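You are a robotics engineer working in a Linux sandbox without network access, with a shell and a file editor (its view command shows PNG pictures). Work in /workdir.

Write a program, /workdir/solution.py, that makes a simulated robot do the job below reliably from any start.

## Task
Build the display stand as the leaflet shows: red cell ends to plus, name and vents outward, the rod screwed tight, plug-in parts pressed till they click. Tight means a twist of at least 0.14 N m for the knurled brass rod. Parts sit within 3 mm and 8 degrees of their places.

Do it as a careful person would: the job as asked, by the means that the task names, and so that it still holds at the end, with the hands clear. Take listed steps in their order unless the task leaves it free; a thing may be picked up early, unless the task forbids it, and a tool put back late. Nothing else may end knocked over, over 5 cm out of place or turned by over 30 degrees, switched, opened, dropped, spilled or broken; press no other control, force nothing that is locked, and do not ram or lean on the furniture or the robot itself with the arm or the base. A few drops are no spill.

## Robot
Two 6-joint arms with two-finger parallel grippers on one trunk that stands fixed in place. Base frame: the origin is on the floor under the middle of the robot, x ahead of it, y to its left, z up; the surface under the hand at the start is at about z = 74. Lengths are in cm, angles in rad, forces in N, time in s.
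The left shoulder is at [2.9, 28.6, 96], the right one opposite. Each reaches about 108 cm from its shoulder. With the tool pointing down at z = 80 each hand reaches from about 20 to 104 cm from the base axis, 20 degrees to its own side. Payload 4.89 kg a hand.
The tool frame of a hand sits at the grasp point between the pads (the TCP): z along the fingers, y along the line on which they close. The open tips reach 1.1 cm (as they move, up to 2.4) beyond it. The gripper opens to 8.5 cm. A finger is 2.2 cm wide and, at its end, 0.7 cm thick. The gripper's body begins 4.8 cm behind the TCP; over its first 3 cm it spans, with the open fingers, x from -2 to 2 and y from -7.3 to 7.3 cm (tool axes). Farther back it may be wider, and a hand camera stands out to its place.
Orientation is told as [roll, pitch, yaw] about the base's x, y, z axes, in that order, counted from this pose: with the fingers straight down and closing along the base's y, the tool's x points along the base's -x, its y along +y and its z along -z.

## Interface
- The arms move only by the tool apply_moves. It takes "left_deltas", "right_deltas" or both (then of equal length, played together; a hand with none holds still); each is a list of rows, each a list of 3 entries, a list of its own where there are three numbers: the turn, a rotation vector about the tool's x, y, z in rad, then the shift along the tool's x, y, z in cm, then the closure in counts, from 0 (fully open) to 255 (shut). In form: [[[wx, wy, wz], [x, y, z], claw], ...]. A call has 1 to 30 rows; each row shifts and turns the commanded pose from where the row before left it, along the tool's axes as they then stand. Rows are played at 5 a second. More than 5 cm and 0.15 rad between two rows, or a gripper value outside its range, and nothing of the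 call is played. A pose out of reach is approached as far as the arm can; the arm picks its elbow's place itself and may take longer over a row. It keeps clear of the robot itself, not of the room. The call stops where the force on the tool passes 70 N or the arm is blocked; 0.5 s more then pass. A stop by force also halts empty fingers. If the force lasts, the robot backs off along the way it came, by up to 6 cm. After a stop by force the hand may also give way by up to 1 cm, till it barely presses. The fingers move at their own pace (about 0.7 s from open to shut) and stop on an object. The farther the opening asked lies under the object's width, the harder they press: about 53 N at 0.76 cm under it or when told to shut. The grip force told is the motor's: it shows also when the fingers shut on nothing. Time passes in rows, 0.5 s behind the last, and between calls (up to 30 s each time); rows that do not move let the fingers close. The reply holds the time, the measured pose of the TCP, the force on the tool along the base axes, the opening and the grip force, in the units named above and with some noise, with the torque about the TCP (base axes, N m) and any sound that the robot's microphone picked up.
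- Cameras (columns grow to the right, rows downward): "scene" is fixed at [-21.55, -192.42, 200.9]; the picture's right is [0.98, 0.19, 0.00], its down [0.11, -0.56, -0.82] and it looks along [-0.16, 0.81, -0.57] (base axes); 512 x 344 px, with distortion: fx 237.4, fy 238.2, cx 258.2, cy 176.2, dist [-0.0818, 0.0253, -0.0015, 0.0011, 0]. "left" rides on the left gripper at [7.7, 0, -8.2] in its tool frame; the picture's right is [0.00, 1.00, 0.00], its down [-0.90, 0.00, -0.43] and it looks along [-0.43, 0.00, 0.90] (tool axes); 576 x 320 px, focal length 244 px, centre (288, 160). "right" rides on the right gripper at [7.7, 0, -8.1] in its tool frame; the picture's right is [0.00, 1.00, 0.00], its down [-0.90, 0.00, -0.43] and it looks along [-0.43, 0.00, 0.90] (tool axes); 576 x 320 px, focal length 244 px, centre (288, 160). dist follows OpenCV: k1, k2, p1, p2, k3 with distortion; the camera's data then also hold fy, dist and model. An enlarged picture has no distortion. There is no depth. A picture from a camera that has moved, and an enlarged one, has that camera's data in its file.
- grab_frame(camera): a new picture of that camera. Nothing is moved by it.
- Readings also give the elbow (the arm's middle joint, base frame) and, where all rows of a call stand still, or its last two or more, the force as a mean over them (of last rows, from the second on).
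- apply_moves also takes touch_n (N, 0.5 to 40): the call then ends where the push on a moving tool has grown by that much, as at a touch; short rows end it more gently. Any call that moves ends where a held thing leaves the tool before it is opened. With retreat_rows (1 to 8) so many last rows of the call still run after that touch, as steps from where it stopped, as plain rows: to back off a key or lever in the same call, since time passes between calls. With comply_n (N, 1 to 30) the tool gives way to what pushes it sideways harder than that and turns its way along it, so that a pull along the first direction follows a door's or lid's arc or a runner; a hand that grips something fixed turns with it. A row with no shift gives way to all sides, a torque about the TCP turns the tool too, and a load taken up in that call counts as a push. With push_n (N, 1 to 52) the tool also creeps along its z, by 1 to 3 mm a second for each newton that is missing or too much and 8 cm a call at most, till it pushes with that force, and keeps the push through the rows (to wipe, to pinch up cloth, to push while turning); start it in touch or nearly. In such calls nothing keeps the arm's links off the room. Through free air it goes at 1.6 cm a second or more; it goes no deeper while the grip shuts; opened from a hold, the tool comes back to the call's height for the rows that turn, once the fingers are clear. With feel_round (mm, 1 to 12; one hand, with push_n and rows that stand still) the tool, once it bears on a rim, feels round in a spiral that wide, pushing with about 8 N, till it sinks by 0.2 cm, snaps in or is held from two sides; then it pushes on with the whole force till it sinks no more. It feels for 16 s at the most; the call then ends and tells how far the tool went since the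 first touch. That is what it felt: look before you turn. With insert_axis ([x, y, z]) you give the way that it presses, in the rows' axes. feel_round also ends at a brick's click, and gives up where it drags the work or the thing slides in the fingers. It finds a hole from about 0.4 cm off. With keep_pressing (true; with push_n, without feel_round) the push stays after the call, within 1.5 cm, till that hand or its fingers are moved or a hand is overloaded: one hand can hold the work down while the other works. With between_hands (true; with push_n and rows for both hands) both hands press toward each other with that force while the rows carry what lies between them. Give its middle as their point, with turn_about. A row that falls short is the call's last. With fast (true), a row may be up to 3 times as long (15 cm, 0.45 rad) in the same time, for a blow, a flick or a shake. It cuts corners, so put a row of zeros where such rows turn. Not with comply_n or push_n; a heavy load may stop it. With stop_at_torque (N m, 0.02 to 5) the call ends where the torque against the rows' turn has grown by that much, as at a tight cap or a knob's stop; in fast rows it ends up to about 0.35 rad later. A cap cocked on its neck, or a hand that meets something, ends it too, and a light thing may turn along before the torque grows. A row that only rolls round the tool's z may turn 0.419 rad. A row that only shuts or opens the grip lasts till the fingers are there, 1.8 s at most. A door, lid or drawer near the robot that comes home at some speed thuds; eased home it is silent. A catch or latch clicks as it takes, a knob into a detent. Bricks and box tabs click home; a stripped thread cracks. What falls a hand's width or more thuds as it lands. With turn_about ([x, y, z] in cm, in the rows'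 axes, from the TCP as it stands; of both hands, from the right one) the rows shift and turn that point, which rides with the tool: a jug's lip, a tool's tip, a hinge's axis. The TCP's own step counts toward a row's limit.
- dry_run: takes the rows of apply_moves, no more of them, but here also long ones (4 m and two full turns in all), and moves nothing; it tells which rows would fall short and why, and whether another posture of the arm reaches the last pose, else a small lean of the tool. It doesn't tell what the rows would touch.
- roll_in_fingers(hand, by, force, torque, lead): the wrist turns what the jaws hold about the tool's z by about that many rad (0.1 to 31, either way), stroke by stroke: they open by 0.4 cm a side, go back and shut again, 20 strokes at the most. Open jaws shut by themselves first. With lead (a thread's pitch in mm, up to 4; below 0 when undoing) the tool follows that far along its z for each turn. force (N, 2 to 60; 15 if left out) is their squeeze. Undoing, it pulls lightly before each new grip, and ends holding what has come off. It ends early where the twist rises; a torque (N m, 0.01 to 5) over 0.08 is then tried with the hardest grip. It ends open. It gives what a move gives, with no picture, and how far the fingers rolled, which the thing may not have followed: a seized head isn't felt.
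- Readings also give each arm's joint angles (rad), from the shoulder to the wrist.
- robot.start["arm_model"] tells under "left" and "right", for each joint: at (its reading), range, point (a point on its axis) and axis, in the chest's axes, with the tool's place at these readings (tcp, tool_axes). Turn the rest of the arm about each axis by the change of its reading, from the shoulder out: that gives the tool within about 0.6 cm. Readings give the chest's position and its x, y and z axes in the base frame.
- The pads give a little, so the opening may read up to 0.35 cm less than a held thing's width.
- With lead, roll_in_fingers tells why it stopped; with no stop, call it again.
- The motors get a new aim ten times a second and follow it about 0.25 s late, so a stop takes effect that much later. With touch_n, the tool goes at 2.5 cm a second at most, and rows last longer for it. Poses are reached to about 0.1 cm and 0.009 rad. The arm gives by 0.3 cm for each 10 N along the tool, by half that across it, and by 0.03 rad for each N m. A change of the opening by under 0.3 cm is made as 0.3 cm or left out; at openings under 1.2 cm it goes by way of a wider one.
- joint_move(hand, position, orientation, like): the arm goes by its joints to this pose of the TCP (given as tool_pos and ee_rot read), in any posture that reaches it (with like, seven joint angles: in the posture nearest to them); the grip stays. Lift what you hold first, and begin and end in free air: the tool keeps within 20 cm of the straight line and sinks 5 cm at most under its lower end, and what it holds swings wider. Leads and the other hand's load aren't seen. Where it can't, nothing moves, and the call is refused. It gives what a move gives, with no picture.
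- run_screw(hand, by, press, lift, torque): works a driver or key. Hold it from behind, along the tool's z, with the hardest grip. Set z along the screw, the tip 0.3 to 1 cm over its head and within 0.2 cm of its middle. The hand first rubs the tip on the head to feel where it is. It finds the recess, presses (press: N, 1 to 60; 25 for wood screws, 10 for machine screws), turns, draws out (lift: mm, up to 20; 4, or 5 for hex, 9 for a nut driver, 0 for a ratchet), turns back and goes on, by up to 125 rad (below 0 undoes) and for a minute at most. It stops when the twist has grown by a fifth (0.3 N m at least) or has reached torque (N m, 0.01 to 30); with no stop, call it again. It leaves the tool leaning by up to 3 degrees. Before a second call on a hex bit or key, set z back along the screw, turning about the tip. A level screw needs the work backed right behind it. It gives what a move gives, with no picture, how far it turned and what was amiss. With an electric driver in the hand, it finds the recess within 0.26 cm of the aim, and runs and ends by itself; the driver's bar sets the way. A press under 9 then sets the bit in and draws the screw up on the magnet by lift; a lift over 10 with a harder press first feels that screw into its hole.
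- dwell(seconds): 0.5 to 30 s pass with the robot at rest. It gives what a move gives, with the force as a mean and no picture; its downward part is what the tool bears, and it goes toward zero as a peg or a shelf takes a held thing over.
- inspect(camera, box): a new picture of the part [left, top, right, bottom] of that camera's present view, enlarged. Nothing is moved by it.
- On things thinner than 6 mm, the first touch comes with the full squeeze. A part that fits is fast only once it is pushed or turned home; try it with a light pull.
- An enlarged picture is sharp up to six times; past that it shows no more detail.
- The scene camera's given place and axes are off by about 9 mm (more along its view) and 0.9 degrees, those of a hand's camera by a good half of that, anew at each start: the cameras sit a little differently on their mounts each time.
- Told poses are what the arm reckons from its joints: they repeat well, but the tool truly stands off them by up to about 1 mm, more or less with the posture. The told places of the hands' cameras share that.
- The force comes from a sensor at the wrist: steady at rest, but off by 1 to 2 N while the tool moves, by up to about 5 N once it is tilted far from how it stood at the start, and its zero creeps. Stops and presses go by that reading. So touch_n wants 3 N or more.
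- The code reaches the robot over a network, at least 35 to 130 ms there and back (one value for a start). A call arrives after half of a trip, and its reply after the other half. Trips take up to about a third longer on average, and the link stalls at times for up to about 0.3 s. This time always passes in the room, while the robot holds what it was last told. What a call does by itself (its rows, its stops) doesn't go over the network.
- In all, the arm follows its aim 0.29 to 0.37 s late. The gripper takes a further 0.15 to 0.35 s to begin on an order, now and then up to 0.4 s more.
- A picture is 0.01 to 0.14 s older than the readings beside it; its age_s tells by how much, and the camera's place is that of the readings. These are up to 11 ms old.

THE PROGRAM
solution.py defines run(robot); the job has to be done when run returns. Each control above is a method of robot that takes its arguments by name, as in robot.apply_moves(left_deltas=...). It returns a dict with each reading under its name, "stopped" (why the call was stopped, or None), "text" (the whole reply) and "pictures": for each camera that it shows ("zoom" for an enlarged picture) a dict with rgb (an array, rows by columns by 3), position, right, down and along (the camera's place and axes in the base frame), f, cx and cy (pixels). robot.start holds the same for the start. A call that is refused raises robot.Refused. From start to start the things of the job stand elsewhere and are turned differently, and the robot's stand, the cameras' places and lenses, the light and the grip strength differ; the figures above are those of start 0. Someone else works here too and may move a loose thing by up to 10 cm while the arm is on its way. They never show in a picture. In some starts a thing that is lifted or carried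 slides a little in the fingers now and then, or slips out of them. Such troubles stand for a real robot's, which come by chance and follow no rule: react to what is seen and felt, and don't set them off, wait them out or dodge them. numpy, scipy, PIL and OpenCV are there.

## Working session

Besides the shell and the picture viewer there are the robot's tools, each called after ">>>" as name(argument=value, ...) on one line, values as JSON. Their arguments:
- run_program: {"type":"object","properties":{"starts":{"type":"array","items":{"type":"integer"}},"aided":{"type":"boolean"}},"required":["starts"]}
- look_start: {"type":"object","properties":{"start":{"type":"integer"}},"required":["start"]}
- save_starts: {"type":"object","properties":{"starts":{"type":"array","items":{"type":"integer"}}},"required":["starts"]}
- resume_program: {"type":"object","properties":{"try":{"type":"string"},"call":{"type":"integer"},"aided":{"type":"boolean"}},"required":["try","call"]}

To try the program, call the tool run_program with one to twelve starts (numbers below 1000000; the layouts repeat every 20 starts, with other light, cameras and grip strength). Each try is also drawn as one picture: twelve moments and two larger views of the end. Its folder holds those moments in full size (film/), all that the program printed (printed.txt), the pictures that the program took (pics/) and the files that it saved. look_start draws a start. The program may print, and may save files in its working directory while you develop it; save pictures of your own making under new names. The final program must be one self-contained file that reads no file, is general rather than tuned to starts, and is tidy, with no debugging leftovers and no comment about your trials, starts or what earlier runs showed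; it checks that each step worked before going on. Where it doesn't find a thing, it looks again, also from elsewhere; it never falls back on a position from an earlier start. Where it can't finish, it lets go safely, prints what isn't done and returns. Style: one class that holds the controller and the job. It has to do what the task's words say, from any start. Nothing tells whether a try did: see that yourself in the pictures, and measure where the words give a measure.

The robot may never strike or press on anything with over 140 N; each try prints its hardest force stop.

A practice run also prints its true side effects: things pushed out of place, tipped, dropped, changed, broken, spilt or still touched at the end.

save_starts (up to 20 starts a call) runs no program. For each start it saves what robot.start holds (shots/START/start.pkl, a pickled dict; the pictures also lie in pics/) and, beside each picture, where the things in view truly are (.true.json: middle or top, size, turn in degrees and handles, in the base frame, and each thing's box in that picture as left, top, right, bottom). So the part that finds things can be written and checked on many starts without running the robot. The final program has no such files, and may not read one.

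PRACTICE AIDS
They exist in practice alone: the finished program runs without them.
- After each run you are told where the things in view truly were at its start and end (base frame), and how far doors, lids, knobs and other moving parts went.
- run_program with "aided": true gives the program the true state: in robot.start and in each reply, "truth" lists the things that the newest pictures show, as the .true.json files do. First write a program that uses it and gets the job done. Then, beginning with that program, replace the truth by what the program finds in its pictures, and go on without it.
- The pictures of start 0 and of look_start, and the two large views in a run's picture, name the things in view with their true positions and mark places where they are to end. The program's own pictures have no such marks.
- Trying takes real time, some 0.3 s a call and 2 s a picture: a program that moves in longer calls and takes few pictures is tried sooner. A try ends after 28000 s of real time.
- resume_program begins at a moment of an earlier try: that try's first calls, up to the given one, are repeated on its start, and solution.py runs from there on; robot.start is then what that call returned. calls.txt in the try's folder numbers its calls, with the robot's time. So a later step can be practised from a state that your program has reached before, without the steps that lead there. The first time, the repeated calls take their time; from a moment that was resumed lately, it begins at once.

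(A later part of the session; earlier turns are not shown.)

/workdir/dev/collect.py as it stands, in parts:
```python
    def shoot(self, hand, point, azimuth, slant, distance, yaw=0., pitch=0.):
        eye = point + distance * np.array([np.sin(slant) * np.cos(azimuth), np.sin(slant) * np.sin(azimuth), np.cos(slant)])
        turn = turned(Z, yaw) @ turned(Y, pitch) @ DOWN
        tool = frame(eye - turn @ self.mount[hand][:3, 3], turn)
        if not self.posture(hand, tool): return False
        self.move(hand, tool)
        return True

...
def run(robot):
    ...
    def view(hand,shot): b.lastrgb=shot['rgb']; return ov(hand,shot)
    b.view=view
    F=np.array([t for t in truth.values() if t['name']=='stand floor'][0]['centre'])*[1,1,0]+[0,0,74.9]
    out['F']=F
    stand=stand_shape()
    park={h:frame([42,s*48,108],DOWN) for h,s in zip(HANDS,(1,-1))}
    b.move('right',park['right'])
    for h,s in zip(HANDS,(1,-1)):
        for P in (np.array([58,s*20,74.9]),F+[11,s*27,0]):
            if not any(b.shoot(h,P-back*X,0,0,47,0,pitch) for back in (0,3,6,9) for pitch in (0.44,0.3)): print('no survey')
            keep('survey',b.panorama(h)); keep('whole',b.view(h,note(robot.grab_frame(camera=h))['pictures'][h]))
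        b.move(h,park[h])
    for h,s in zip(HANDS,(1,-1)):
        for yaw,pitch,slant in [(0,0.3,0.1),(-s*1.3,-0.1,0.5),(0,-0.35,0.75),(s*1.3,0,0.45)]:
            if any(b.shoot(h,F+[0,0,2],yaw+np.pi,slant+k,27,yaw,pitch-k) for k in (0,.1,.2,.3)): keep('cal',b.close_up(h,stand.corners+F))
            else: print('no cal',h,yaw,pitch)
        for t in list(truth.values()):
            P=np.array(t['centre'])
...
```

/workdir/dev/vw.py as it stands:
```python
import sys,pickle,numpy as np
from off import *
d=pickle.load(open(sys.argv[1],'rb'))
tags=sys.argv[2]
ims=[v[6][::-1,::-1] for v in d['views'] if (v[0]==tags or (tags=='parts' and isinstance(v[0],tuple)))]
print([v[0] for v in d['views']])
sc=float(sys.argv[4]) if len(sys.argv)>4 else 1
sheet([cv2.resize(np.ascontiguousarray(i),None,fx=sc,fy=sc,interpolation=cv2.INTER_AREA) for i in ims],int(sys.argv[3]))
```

>>> run_program(starts=[0,1,2,3,4,5,6,7,8,9], aided=true)

```text
start 0: the program ran to its end; ended at 120 s after 95 calls; force stops 0; side effects: none; picture: runs/009_start0/film.png
truly, at the start (base frame, cm): ballast weight middle [60.6, -4.8, 75.7], turned -97.0 degrees; name panel middle [77.0, 22.5, 77.1], turned -90.0 degrees; vent panel middle [82.0, 22.5, 77.1], turned -90.0 degrees; end panel middle [87.0, 28.0, 77.1], turned -90.0 degrees; end panel middle [87.0, 16.5, 77.1], turned -90.0 degrees; stand lid middle [83.1, -34.2, 75.8], turned -110.0 degrees; brass flange middle [70.0, -20.0, 75.4], turned -90.0 degrees; green cell middle [62.2, 11.8, 75.6], turned 53.0 degrees; green cell middle [66.9, 21.0, 75.6], turned -90.0 degrees; dimmer board middle [56.2, 22.3, 75.5], turned -68.0 degrees; orange relay middle [89.9, 34.7, 75.7], turned -15.0 degrees; knurled brass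 rod middle [68.8, -38.8, 75.8], turned 4.0 degrees; padded rod head middle [71.2, -31.8, 75.8], turned -154.0 degrees; dimmer knob middle [63.1, -23.5, 75.7], turned 113.0 degrees; stand floor middle [72.0, -3.0, 79.4], turned -90.0 degrees
truly, at the end (base frame, cm): ballast weight middle [60.6, -4.8, 75.7], turned -97.0 degrees; name panel middle [77.0, 22.5, 77.1], turned -90.0 degrees; vent panel middle [82.0, 22.5, 77.1], turned -90.0 degrees; end panel middle [87.0, 28.0, 77.1], turned -90.0 degrees; end panel middle [87.0, 16.5, 77.1], turned -90.0 degrees; stand lid middle [83.1, -34.2, 75.8], turned -110.0 degrees; brass flange middle [70.0, -20.0, 75.4], turned -90.0 degrees; green cell middle [62.2, 11.8, 75.6], turned 53.0 degrees; green cell middle [66.9, 21.0, 75.6], turned -90.0 degrees; dimmer board middle [56.2, 22.3, 75.5], turned -68.0 degrees; knurled brass rod middle [68.8, -38.8, 75.8], turned 4.0 degrees; padded rod head middle [71.2, -31.8, 75.8], turned -154.0 degrees; dimmer knob middle [63.1, -23.5, 75.7], turned 113.0 degrees
no survey
no survey
16 things

start 1: the program ran to its end; ended at 124 s after 97 calls; force stops 0; side effects: none; picture: runs/009_start1/film.png
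truly, at the start (base frame, cm): ballast weight middle [52.1, -8.2, 75.3], turned 123.0 degrees; name panel middle [72.0, 27.5, 77.1], turned -90.0 degrees; vent panel middle [77.0, 27.5, 77.1], turned -90.0 degrees; end panel middle [82.0, 33.0, 77.1], turned -90.0 degrees; end panel middle [82.0, 21.5, 77.1], turned -90.0 degrees; stand lid middle [76.5, -24.5, 75.8], turned -90.0 degrees; brass flange middle [65.0, -15.0, 75.4], turned -90.0 degrees; green cell middle [54.2, -0.4, 75.6], turned 133.0 degrees; green cell middle [49.8, 28.0, 74.7], turned 171.0 degrees; dimmer board middle [63.0, 34.0, 76.0], turned 175.0 degrees; orange relay middle [69.2, 41.4, 75.7], turned 62.0 degrees; knurled brass rod middle [65.3, -26.5, 75.8], turned 8.0 degrees; padded rod head middle [65.3, -33.8, 75.8], turned 105.0 degrees; dimmer knob middle [55.6, -19.9, 75.7], turned 89.0 degrees; stand floor middle [67.0, 2.0, 79.4], turned -90.0 degrees; blue project board middle [69.5, 2.0, 74.9], turned -90.0 degrees
truly, at the end (base frame, cm): ballast weight middle [52.1, -8.2, 75.3], turned 123.0 degrees; name panel middle [72.0, 27.5, 77.1], turned -90.0 degrees; vent panel middle [77.0, 27.5, 77.1], turned -90.0 degrees; end panel middle [82.0, 33.0, 77.1], turned -90.0 degrees; end panel middle [82.0, 21.5, 77.1], turned -90.0 degrees; stand lid middle [76.5, -24.5, 75.8], turned -90.0 degrees; brass flange middle [65.0, -15.0, 75.4], turned -90.0 degrees; green cell middle [54.2, -0.4, 75.6], turned 133.0 degrees; green cell middle [49.8, 28.0, 74.7], turned 171.0 degrees; dimmer board middle [63.0, 34.0, 76.0], turned 175.0 degrees; orange relay middle [69.2, 41.4, 75.7], turned 62.0 degrees; knurled brass rod middle [65.3, -26.5, 75.8], turned 8.0 degrees; padded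 rod head middle [65.3, -33.8, 75.8], turned 105.0 degrees; dimmer knob middle [55.6, -19.9, 75.7], turned 89.0 degrees
18 things

start 2: the program ran to its end; ended at 124 s after 97 calls; force stops 0; side effects: none; picture: runs/009_start2/film.png
truly, at the start (base frame, cm): ballast weight middle [45.6, -5.3, 74.8], turned 47.0 degrees; name panel middle [72.0, 22.5, 77.1], turned -90.0 degrees; vent panel middle [77.0, 22.5, 77.1], turned -90.0 degrees; end panel middle [82.0, 28.0, 77.1], turned -90.0 degrees; end panel middle [82.0, 16.5, 77.1], turned -90.0 degrees; stand lid middle [76.5, -29.5, 75.8], turned -90.0 degrees; brass flange middle [65.0, -20.0, 75.4], turned -90.0 degrees; green cell middle [63.6, 15.5, 75.6], turned 43.0 degrees; green cell middle [47.0, 20.5, 74.7], turned -26.0 degrees; dimmer board middle [63.8, 28.5, 76.0], turned 38.0 degrees; orange relay middle [75.3, 34.3, 75.7], turned -129.0 degrees; knurled brass rod middle [65.0, -27.0, 79.8], turned -90.0 degrees; padded rod head middle [66.7, -38.8, 75.8], turned -113.0 degrees; dimmer knob middle [45.5, -19.3, 74.8], turned 123.0 degrees; stand floor middle [67.0, -3.0, 79.4], turned -90.0 degrees; blue project board middle [69.5, -3.0, 74.9], turned -90.0 degrees
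truly, at the end (base frame, cm): ballast weight middle [45.6, -5.3, 74.8], turned 47.0 degrees; name panel middle [72.0, 22.5, 77.1], turned -90.0 degrees; vent panel middle [77.0, 22.5, 77.1], turned -90.0 degrees; end panel middle [82.0, 28.0, 77.1], turned -90.0 degrees; end panel middle [82.0, 16.5, 77.1], turned -90.0 degrees; stand lid middle [76.5, -29.5, 75.8], turned -90.0 degrees; brass flange middle [65.0, -20.0, 75.4], turned -90.0 degrees; green cell middle [63.6, 15.5, 75.6], turned 43.0 degrees; green cell middle [47.0, 20.5, 74.7], turned -26.0 degrees; dimmer board middle [63.8, 28.5, 76.0], turned 38.0 degrees; orange relay middle [75.3, 34.3, 75.7], turned -129.0 degrees; knurled brass rod middle [65.0, -27.0, 79.8], turned -90.0 degrees; padded rod head middle [66.7, -38.8, 75.8], turned -113.0 degrees; dimmer knob middle [45.5, -19.3, 74.8], turned 123.0 degrees
18 things

start 3: the program ran to its end; ended at 121 s after 97 calls; force stops 0; side effects: none; picture: runs/009_start3/film.png
truly, at the start (base frame, cm): ballast weight middle [48.6, -6.2, 75.7], turned 73.0 degrees; name panel middle [67.0, 22.5, 77.1], turned -90.0 degrees; vent panel middle [72.0, 22.5, 77.1], turned -90.0 degrees; end panel middle [77.0, 28.0, 77.1], turned -90.0 degrees; end panel middle [77.0, 16.5, 77.1], turned -90.0 degrees; stand lid middle [71.5, -29.5, 75.8], turned -90.0 degrees; brass flange middle [60.0, -20.0, 75.4], turned -90.0 degrees; green cell middle [41.9, 20.5, 74.7], turned -170.0 degrees; green cell middle [57.5, 15.3, 75.6], turned -132.0 degrees; dimmer board middle [44.8, 32.5, 75.1], turned -81.0 degrees; orange relay middle [65.5, 39.3, 74.7], turned -7.0 degrees; knurled brass rod middle [60.0, -27.0, 79.8], turned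 -90.0 degrees; padded rod head middle [62.9, -35.8, 75.8], turned 101.0 degrees; dimmer knob middle [49.5, -32.8, 75.7], turned 41.0 degrees; stand floor middle [62.0, -3.0, 79.4], turned -90.0 degrees; blue project board middle [64.5, -3.0, 74.9], turned -90.0 degrees
truly, at the end (base frame, cm): ballast weight middle [48.6, -6.2, 75.7], turned 73.0 degrees; name panel middle [67.0, 22.5, 77.1], turned -90.0 degrees; vent panel middle [72.0, 22.5, 77.1], turned -90.0 degrees; end panel middle [77.0, 28.0, 77.1], turned -90.0 degrees; end panel middle [77.0, 16.5, 77.1], turned -90.0 degrees; stand lid middle [71.5, -29.5, 75.8], turned -90.0 degrees; brass flange middle [60.0, -20.0, 75.4], turned -90.0 degrees; green cell middle [57.5, 15.3, 75.6], turned -132.0 degrees; dimmer board middle [44.8, 32.5, 75.1], turned -81.0 degrees; orange relay middle [65.5, 39.3, 74.7], turned -7.0 degrees; knurled brass rod middle [60.0, -27.0, 79.8], turned -90.0 degrees; padded rod head middle [62.9, -35.8, 75.8], turned 101.0 degrees; dimmer knob middle [49.5, -32.8, 75.7], turned 41.0 degrees
18 things

start 4: the program ran to its end; ended at 122 s after 97 calls; force stops 0; side effects: none; picture: runs/009_start4/film.png
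truly, at the start (base frame, cm): ballast weight middle [52.3, -1.7, 75.7], turned 105.0 degrees; name panel middle [67.0, 17.5, 77.1], turned -90.0 degrees; vent panel middle [72.0, 17.5, 77.1], turned -90.0 degrees; end panel middle [77.0, 23.0, 77.1], turned -90.0 degrees; end panel middle [77.0, 11.5, 77.1], turned -90.0 degrees; stand lid middle [76.6, -42.1, 75.8], turned 157.0 degrees; brass flange middle [60.0, -25.0, 75.4], turned -90.0 degrees; orange relay middle [61.0, 25.5, 75.7], turned -90.0 degrees; knurled brass rod middle [55.6, -47.2, 75.5], turned -85.0 degrees; padded rod head middle [65.0, -22.2, 75.8], turned 93.0 degrees; blue t-shirt middle [79.7, 47.4, 78.4], its own corners (two of the hem, then the upper outer ends) [[78.9, 56.7, 74.3], [81.6, 46.3, 74.2], [66.9, 55.4, 75.2], [85.7, 54.2, 74.1]], the middle of its top edge [76.6, 36.3, 74.5], 12% lying open; stand floor middle [62.0, -8.0, 79.4], turned -90.0 degrees; blue project board middle [64.5, -8.0, 74.9], turned -90.0 degrees; stand leaflet middle [93.0, -5.9, 87.3], turned -90.0 degrees
truly, at the end (base frame, cm): ballast weight middle [52.3, -1.7, 75.7], turned 105.0 degrees; name panel middle [67.0, 17.5, 77.1], turned -90.0 degrees; vent panel middle [72.0, 17.5, 77.1], turned -90.0 degrees; end panel middle [77.0, 23.0, 77.1], turned -90.0 degrees; end panel middle [77.0, 11.5, 77.1], turned -90.0 degrees; stand lid middle [76.6, -42.1, 75.8], turned 157.0 degrees; brass flange middle [60.0, -25.0, 75.4], turned -90.0 degrees; green cell middle [51.3, -10.7, 75.6], turned -81.0 degrees; dimmer board middle [50.4, 27.9, 75.9], turned 82.0 degrees; orange relay middle [61.0, 25.5, 75.7], turned -90.0 degrees; knurled brass rod middle [55.6, -47.2, 75.5], turned -85.0 degrees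; padded rod head middle [65.0, -22.2, 75.8], turned 93.0 degrees; dimmer knob middle [47.8, -28.3, 75.4], turned -15.0 degrees
18 things

start 5: the program ran to its end; ended at 123 s after 97 calls; force stops 0; side effects: none; picture: runs/009_start5/film.png
truly, at the start (base frame, cm): ballast weight middle [54.4, 16.8, 75.7], turned 31.0 degrees; name panel middle [67.0, 27.5, 77.1], turned -90.0 degrees; vent panel middle [72.0, 27.5, 77.1], turned -90.0 degrees; end panel middle [77.0, 33.0, 77.1], turned -90.0 degrees; end panel middle [77.0, 21.5, 77.1], turned -90.0 degrees; stand lid middle [73.1, -31.0, 75.8], turned 77.0 degrees; brass flange middle [60.0, -15.0, 75.4], turned -90.0 degrees; green cell middle [38.2, 21.4, 74.7], turned -125.0 degrees; green cell middle [56.9, 26.0, 75.6], turned -90.0 degrees; dimmer board middle [51.6, 34.2, 76.0], turned -176.0 degrees; orange relay middle [71.7, 40.5, 75.7], turned 142.0 degrees; knurled brass rod middle [56.9, -36.0, 75.8], turned 156.0 degrees; padded rod head middle [62.7, -33.7, 75.8], turned 94.0 degrees; dimmer knob middle [51.6, -27.9, 75.7], turned 92.0 degrees; stand floor middle [62.0, 2.0, 79.4], turned -90.0 degrees; blue project board middle [64.5, 2.0, 74.9], turned -90.0 degrees
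truly, at the end (base frame, cm): ballast weight middle [54.4, 16.8, 75.7], turned 31.0 degrees; name panel middle [67.0, 27.5, 77.1], turned -90.0 degrees; vent panel middle [72.0, 27.5, 77.1], turned -90.0 degrees; end panel middle [77.0, 33.0, 77.1], turned -90.0 degrees; end panel middle [77.0, 21.5, 77.1], turned -90.0 degrees; stand lid middle [73.1, -31.0, 75.8], turned 77.0 degrees; brass flange middle [60.0, -15.0, 75.4], turned -90.0 degrees; green cell middle [38.2, 21.4, 74.7], turned -125.0 degrees; green cell middle [56.9, 26.0, 75.6], turned -90.0 degrees; dimmer board middle [51.6, 34.2, 76.0], turned -176.0 degrees; orange relay middle [71.7, 40.5, 75.7], turned 142.0 degrees; knurled brass rod middle [56.9, -36.0, 75.8], turned 156.0 degrees; padded rod head middle [62.7, -33.7, 75.8], turned 94.0 degrees; dimmer knob middle [51.6, -27.9, 75.7], turned 92.0 degrees
18 things

start 6: the program ran to its end; ended at 118 s after 95 calls; force stops 0; side effects: none; picture: runs/009_start6/film.png
truly, at the start (base frame, cm): ballast weight middle [60.8, -6.9, 75.7], turned -70.0 degrees; name panel middle [77.0, 27.5, 77.1], turned -90.0 degrees; vent panel middle [82.0, 27.5, 77.1], turned -90.0 degrees; end panel middle [87.0, 33.0, 77.1], turned -90.0 degrees; end panel middle [87.0, 21.5, 77.1], turned -90.0 degrees; stand lid middle [81.5, -24.5, 75.8], turned -90.0 degrees; brass flange middle [70.0, -15.0, 75.4], turned -90.0 degrees; green cell middle [69.3, 17.4, 75.6], turned 6.0 degrees; green cell middle [47.7, 21.1, 74.7], turned 17.0 degrees; dimmer board middle [61.1, 35.6, 76.0], turned -166.0 degrees; orange relay middle [75.9, 40.7, 75.7], turned 77.0 degrees; knurled brass rod middle [72.5, -33.8, 75.8], turned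 -111.0 degrees; padded rod head middle [71.6, -23.0, 75.8], turned -115.0 degrees; stand floor middle [72.0, 2.0, 79.4], turned -90.0 degrees; blue project board middle [74.5, 2.0, 74.9], turned -90.0 degrees
truly, at the end (base frame, cm): ballast weight middle [60.8, -6.9, 75.7], turned -70.0 degrees; name panel middle [77.0, 27.5, 77.1], turned -90.0 degrees; vent panel middle [82.0, 27.5, 77.1], turned -90.0 degrees; end panel middle [87.0, 33.0, 77.1], turned -90.0 degrees; end panel middle [87.0, 21.5, 77.1], turned -90.0 degrees; stand lid middle [81.5, -24.5, 75.8], turned -90.0 degrees; brass flange middle [70.0, -15.0, 75.4], turned -90.0 degrees; green cell middle [69.3, 17.4, 75.6], turned 6.0 degrees; green cell middle [47.7, 21.1, 74.7], turned 17.0 degrees; dimmer board middle [61.1, 35.6, 76.0], turned -166.0 degrees; knurled brass rod middle [72.5, -33.8, 75.8], turned -111.0 degrees; padded rod head middle [71.6, -23.0, 75.8], turned -115.0 degrees; dimmer knob middle [44.1, -20.5, 74.8], turned -163.0 degrees
no survey
no survey
16 things

start 7: the program ran to its end; ended at 131 s after 97 calls; force stops 0; side effects: none; picture: runs/009_start7/film.png
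truly, at the start (base frame, cm): name panel middle [62.0, 32.5, 77.1], turned -90.0 degrees; vent panel middle [67.0, 32.5, 77.1], turned -90.0 degrees; end panel middle [72.0, 38.0, 77.1], turned -90.0 degrees; end panel middle [72.0, 26.5, 77.1], turned -90.0 degrees; stand lid middle [66.5, -19.5, 75.8], turned -90.0 degrees; brass flange middle [55.0, -10.0, 75.4], turned -90.0 degrees; green cell middle [46.2, 10.9, 75.6], turned -147.0 degrees; green cell middle [51.9, 31.0, 75.6], turned -90.0 degrees; orange relay middle [63.0, 48.9, 74.7], turned -174.0 degrees; knurled brass rod middle [56.9, -16.1, 75.8], turned 12.0 degrees; padded rod head middle [55.6, -27.3, 75.8], turned 171.0 degrees; dimmer knob middle [46.3, -6.9, 75.7], turned 107.0 degrees; stand floor middle [57.0, 7.0, 79.4], turned -90.0 degrees; blue project board middle [59.5, 7.0, 74.9], turned -90.0 degrees; blue t-shirt middle [74.8, 62.3, 78.4], its own corners (two of the hem, then the upper outer ends) [[74.0, 71.7, 74.3], [76.6, 61.3, 74.2], [61.9, 70.4, 75.2], [80.7, 69.2, 74.1]], the middle of its top edge [71.6, 51.3, 74.5], 12% lying open; stand leaflet middle [88.0, 7.0, 87.3], turned -90.0 degrees
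truly, at the end (base frame, cm): ballast weight middle [38.5, 25.9, 74.8], turned -4.0 degrees; name panel middle [62.0, 32.5, 77.1], turned -90.0 degrees; vent panel middle [67.0, 32.5, 77.1], turned -90.0 degrees; end panel middle [72.0, 38.0, 77.1], turned -90.0 degrees; end panel middle [72.0, 26.5, 77.1], turned -90.0 degrees; stand lid middle [66.5, -19.5, 75.8], turned -90.0 degrees; brass flange middle [55.0, -10.0, 75.4], turned -90.0 degrees; green cell middle [46.2, 10.9, 75.6], turned -147.0 degrees; green cell middle [51.9, 31.0, 75.6], turned -90.0 degrees; dimmer board middle [40.5, 40.4, 75.6], turned -58.0 degrees; orange relay middle [63.0, 48.9, 74.7], turned -174.0 degrees; knurled brass rod middle [56.9, -16.1, 75.8], turned 12.0 degrees; padded rod head middle [55.6, -27.3, 75.8], turned 171.0 degrees; dimmer knob middle [46.3, -6.9, 75.7], turned 107.0 degrees
18 things

start 8: the program ran to its end; ended at 122 s after 95 calls; force stops 0; side effects: none; picture: runs/009_start8/film.png
truly, at the start (base frame, cm): ballast weight middle [54.3, -6.6, 74.8], turned 114.0 degrees; name panel middle [77.0, 22.5, 77.1], turned -90.0 degrees; vent panel middle [82.0, 22.5, 77.1], turned -90.0 degrees; end panel middle [87.0, 28.0, 77.1], turned -90.0 degrees; end panel middle [87.0, 16.5, 77.1], turned -90.0 degrees; stand lid middle [83.2, -29.7, 75.8], turned -90.0 degrees; brass flange middle [70.0, -20.0, 75.4], turned -90.0 degrees; green cell middle [55.5, 16.1, 74.7], turned 162.0 degrees; green cell middle [69.3, 12.6, 75.6], turned 138.0 degrees; dimmer board middle [55.7, 32.0, 75.5], turned -22.0 degrees; knurled brass rod middle [70.6, -28.3, 75.8], turned -150.0 degrees; padded rod head middle [71.0, -39.7, 75.8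], turned 23.0 degrees; dimmer knob middle [46.2, -30.3, 74.8], turned -17.0 degrees; stand floor middle [72.0, -3.0, 79.4], turned -90.0 degrees; blue project board middle [74.5, -3.0, 74.9], turned -90.0 degrees
truly, at the end (base frame, cm): ballast weight middle [54.3, -6.6, 74.8], turned 114.0 degrees; name panel middle [77.0, 22.5, 77.1], turned -90.0 degrees; vent panel middle [82.0, 22.5, 77.1], turned -90.0 degrees; end panel middle [87.0, 28.0, 77.1], turned -90.0 degrees; end panel middle [87.0, 16.5, 77.1], turned -90.0 degrees; stand lid middle [83.2, -29.7, 75.8], turned -90.0 degrees; brass flange middle [70.0, -20.0, 75.4], turned -90.0 degrees; green cell middle [55.5, 16.1, 74.7], turned 162.0 degrees; green cell middle [69.3, 12.6, 75.6], turned 138.0 degrees; dimmer board middle [55.7, 32.0, 75.5], turned -22.0 degrees; orange relay middle [80.0, 38.7, 74.7], turned 27.0 degrees; knurled brass rod middle [70.6, -28.3, 75.8], turned -150.0 degrees; padded rod head middle [71.0, -39.7, 75.8], turned 23.0 degrees; dimmer knob middle [46.2, -30.3, 74.8], turned -17.0 degrees
no survey
no survey
16 things

start 9: the program ran to its end; ended at 113 s after 91 calls; force stops 0; side effects: none; picture: runs/009_start9/film.png
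truly, at the start (base frame, cm): ballast weight middle [71.9, 7.3, 75.7], turned 20.0 degrees; name panel middle [82.0, 17.5, 77.1], turned -90.0 degrees; vent panel middle [87.0, 17.5, 77.1], turned -90.0 degrees; end panel middle [92.0, 23.0, 77.1], turned -90.0 degrees; end panel middle [92.0, 11.5, 77.1], turned -90.0 degrees; stand lid middle [91.0, -39.1, 75.8], turned -12.0 degrees; brass flange middle [75.0, -25.0, 75.4], turned -90.0 degrees; green cell middle [64.8, 14.3, 75.6], turned -88.0 degrees; green cell middle [58.5, 17.1, 74.7], turned 144.0 degrees; dimmer board middle [63.0, 27.5, 75.6], turned 84.0 degrees; orange relay middle [93.2, 30.7, 75.7], turned 130.0 degrees; knurled brass rod middle [75.0, -37.3, 75.8], turned 3.0 degrees; dimmer knob middle [62.8, -32.0, 75.3], turned 9.0 degrees; stand floor middle [77.0, -8.0, 79.4], turned -90.0 degrees; blue project board middle [79.5, -8.0, 74.9], turned -90.0 degrees; blue t-shirt middle [94.8, 47.3, 78.4], its own corners (two of the hem, then the upper outer ends) [[94.0, 56.7, 74.3], [96.6, 46.3, 74.2], [81.9, 55.4, 75.2], [100.7, 54.2, 74.1]], the middle of its top edge [91.6, 36.3, 74.5], 12% lying open
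truly, at the end (base frame, cm): ballast weight middle [71.9, 7.3, 75.7], turned 20.0 degrees; name panel middle [82.0, 17.5, 77.1], turned -90.0 degrees; vent panel middle [87.0, 17.5, 77.1], turned -90.0 degrees; end panel middle [92.0, 11.5, 77.1], turned -90.0 degrees; stand lid middle [91.0, -39.1, 75.8], turned -12.0 degrees; brass flange middle [75.0, -25.0, 75.4], turned -90.0 degrees; green cell middle [64.8, 14.3, 75.6], turned -88.0 degrees; green cell middle [58.5, 17.1, 74.7], turned 144.0 degrees; dimmer board middle [63.0, 27.5, 75.6], turned 84.0 degrees; knurled brass rod middle [75.0, -37.3, 75.8], turned 3.0 degrees; padded rod head middle [74.3, -43.6, 75.8], turned -166.0 degrees; dimmer knob middle [62.8, -32.0, 75.3], turned 9.0 degrees
no survey
no survey
16 things
```

```bash
cd /workdir/dev; python3 - <<'E'
s=open('collect.py').read()
s=s.replace("""        for P in (np.array([58,s*20,74.9]),F+[11,s*27,0]):
            if not any(b.shoot(h,P-back*X,0,0,47,0,pitch) for back in (0,3,6,9) for pitch in (0.44,0.3)): print('no survey')""","""        for P,pitch in ((np.array([58,s*20,74.9]),0.44),(F+[-9,s*27,0],0.0)):
            if not any(b.shoot(h,P-back*X,0,0,45,0,pitch) for back in (0,3,6,9)): print('no survey')""")
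open('collect.py','w').write(s)
E
cat geo.py models.py ctrl.py collect.py > ../solution.py
```

```text
(no output)
```

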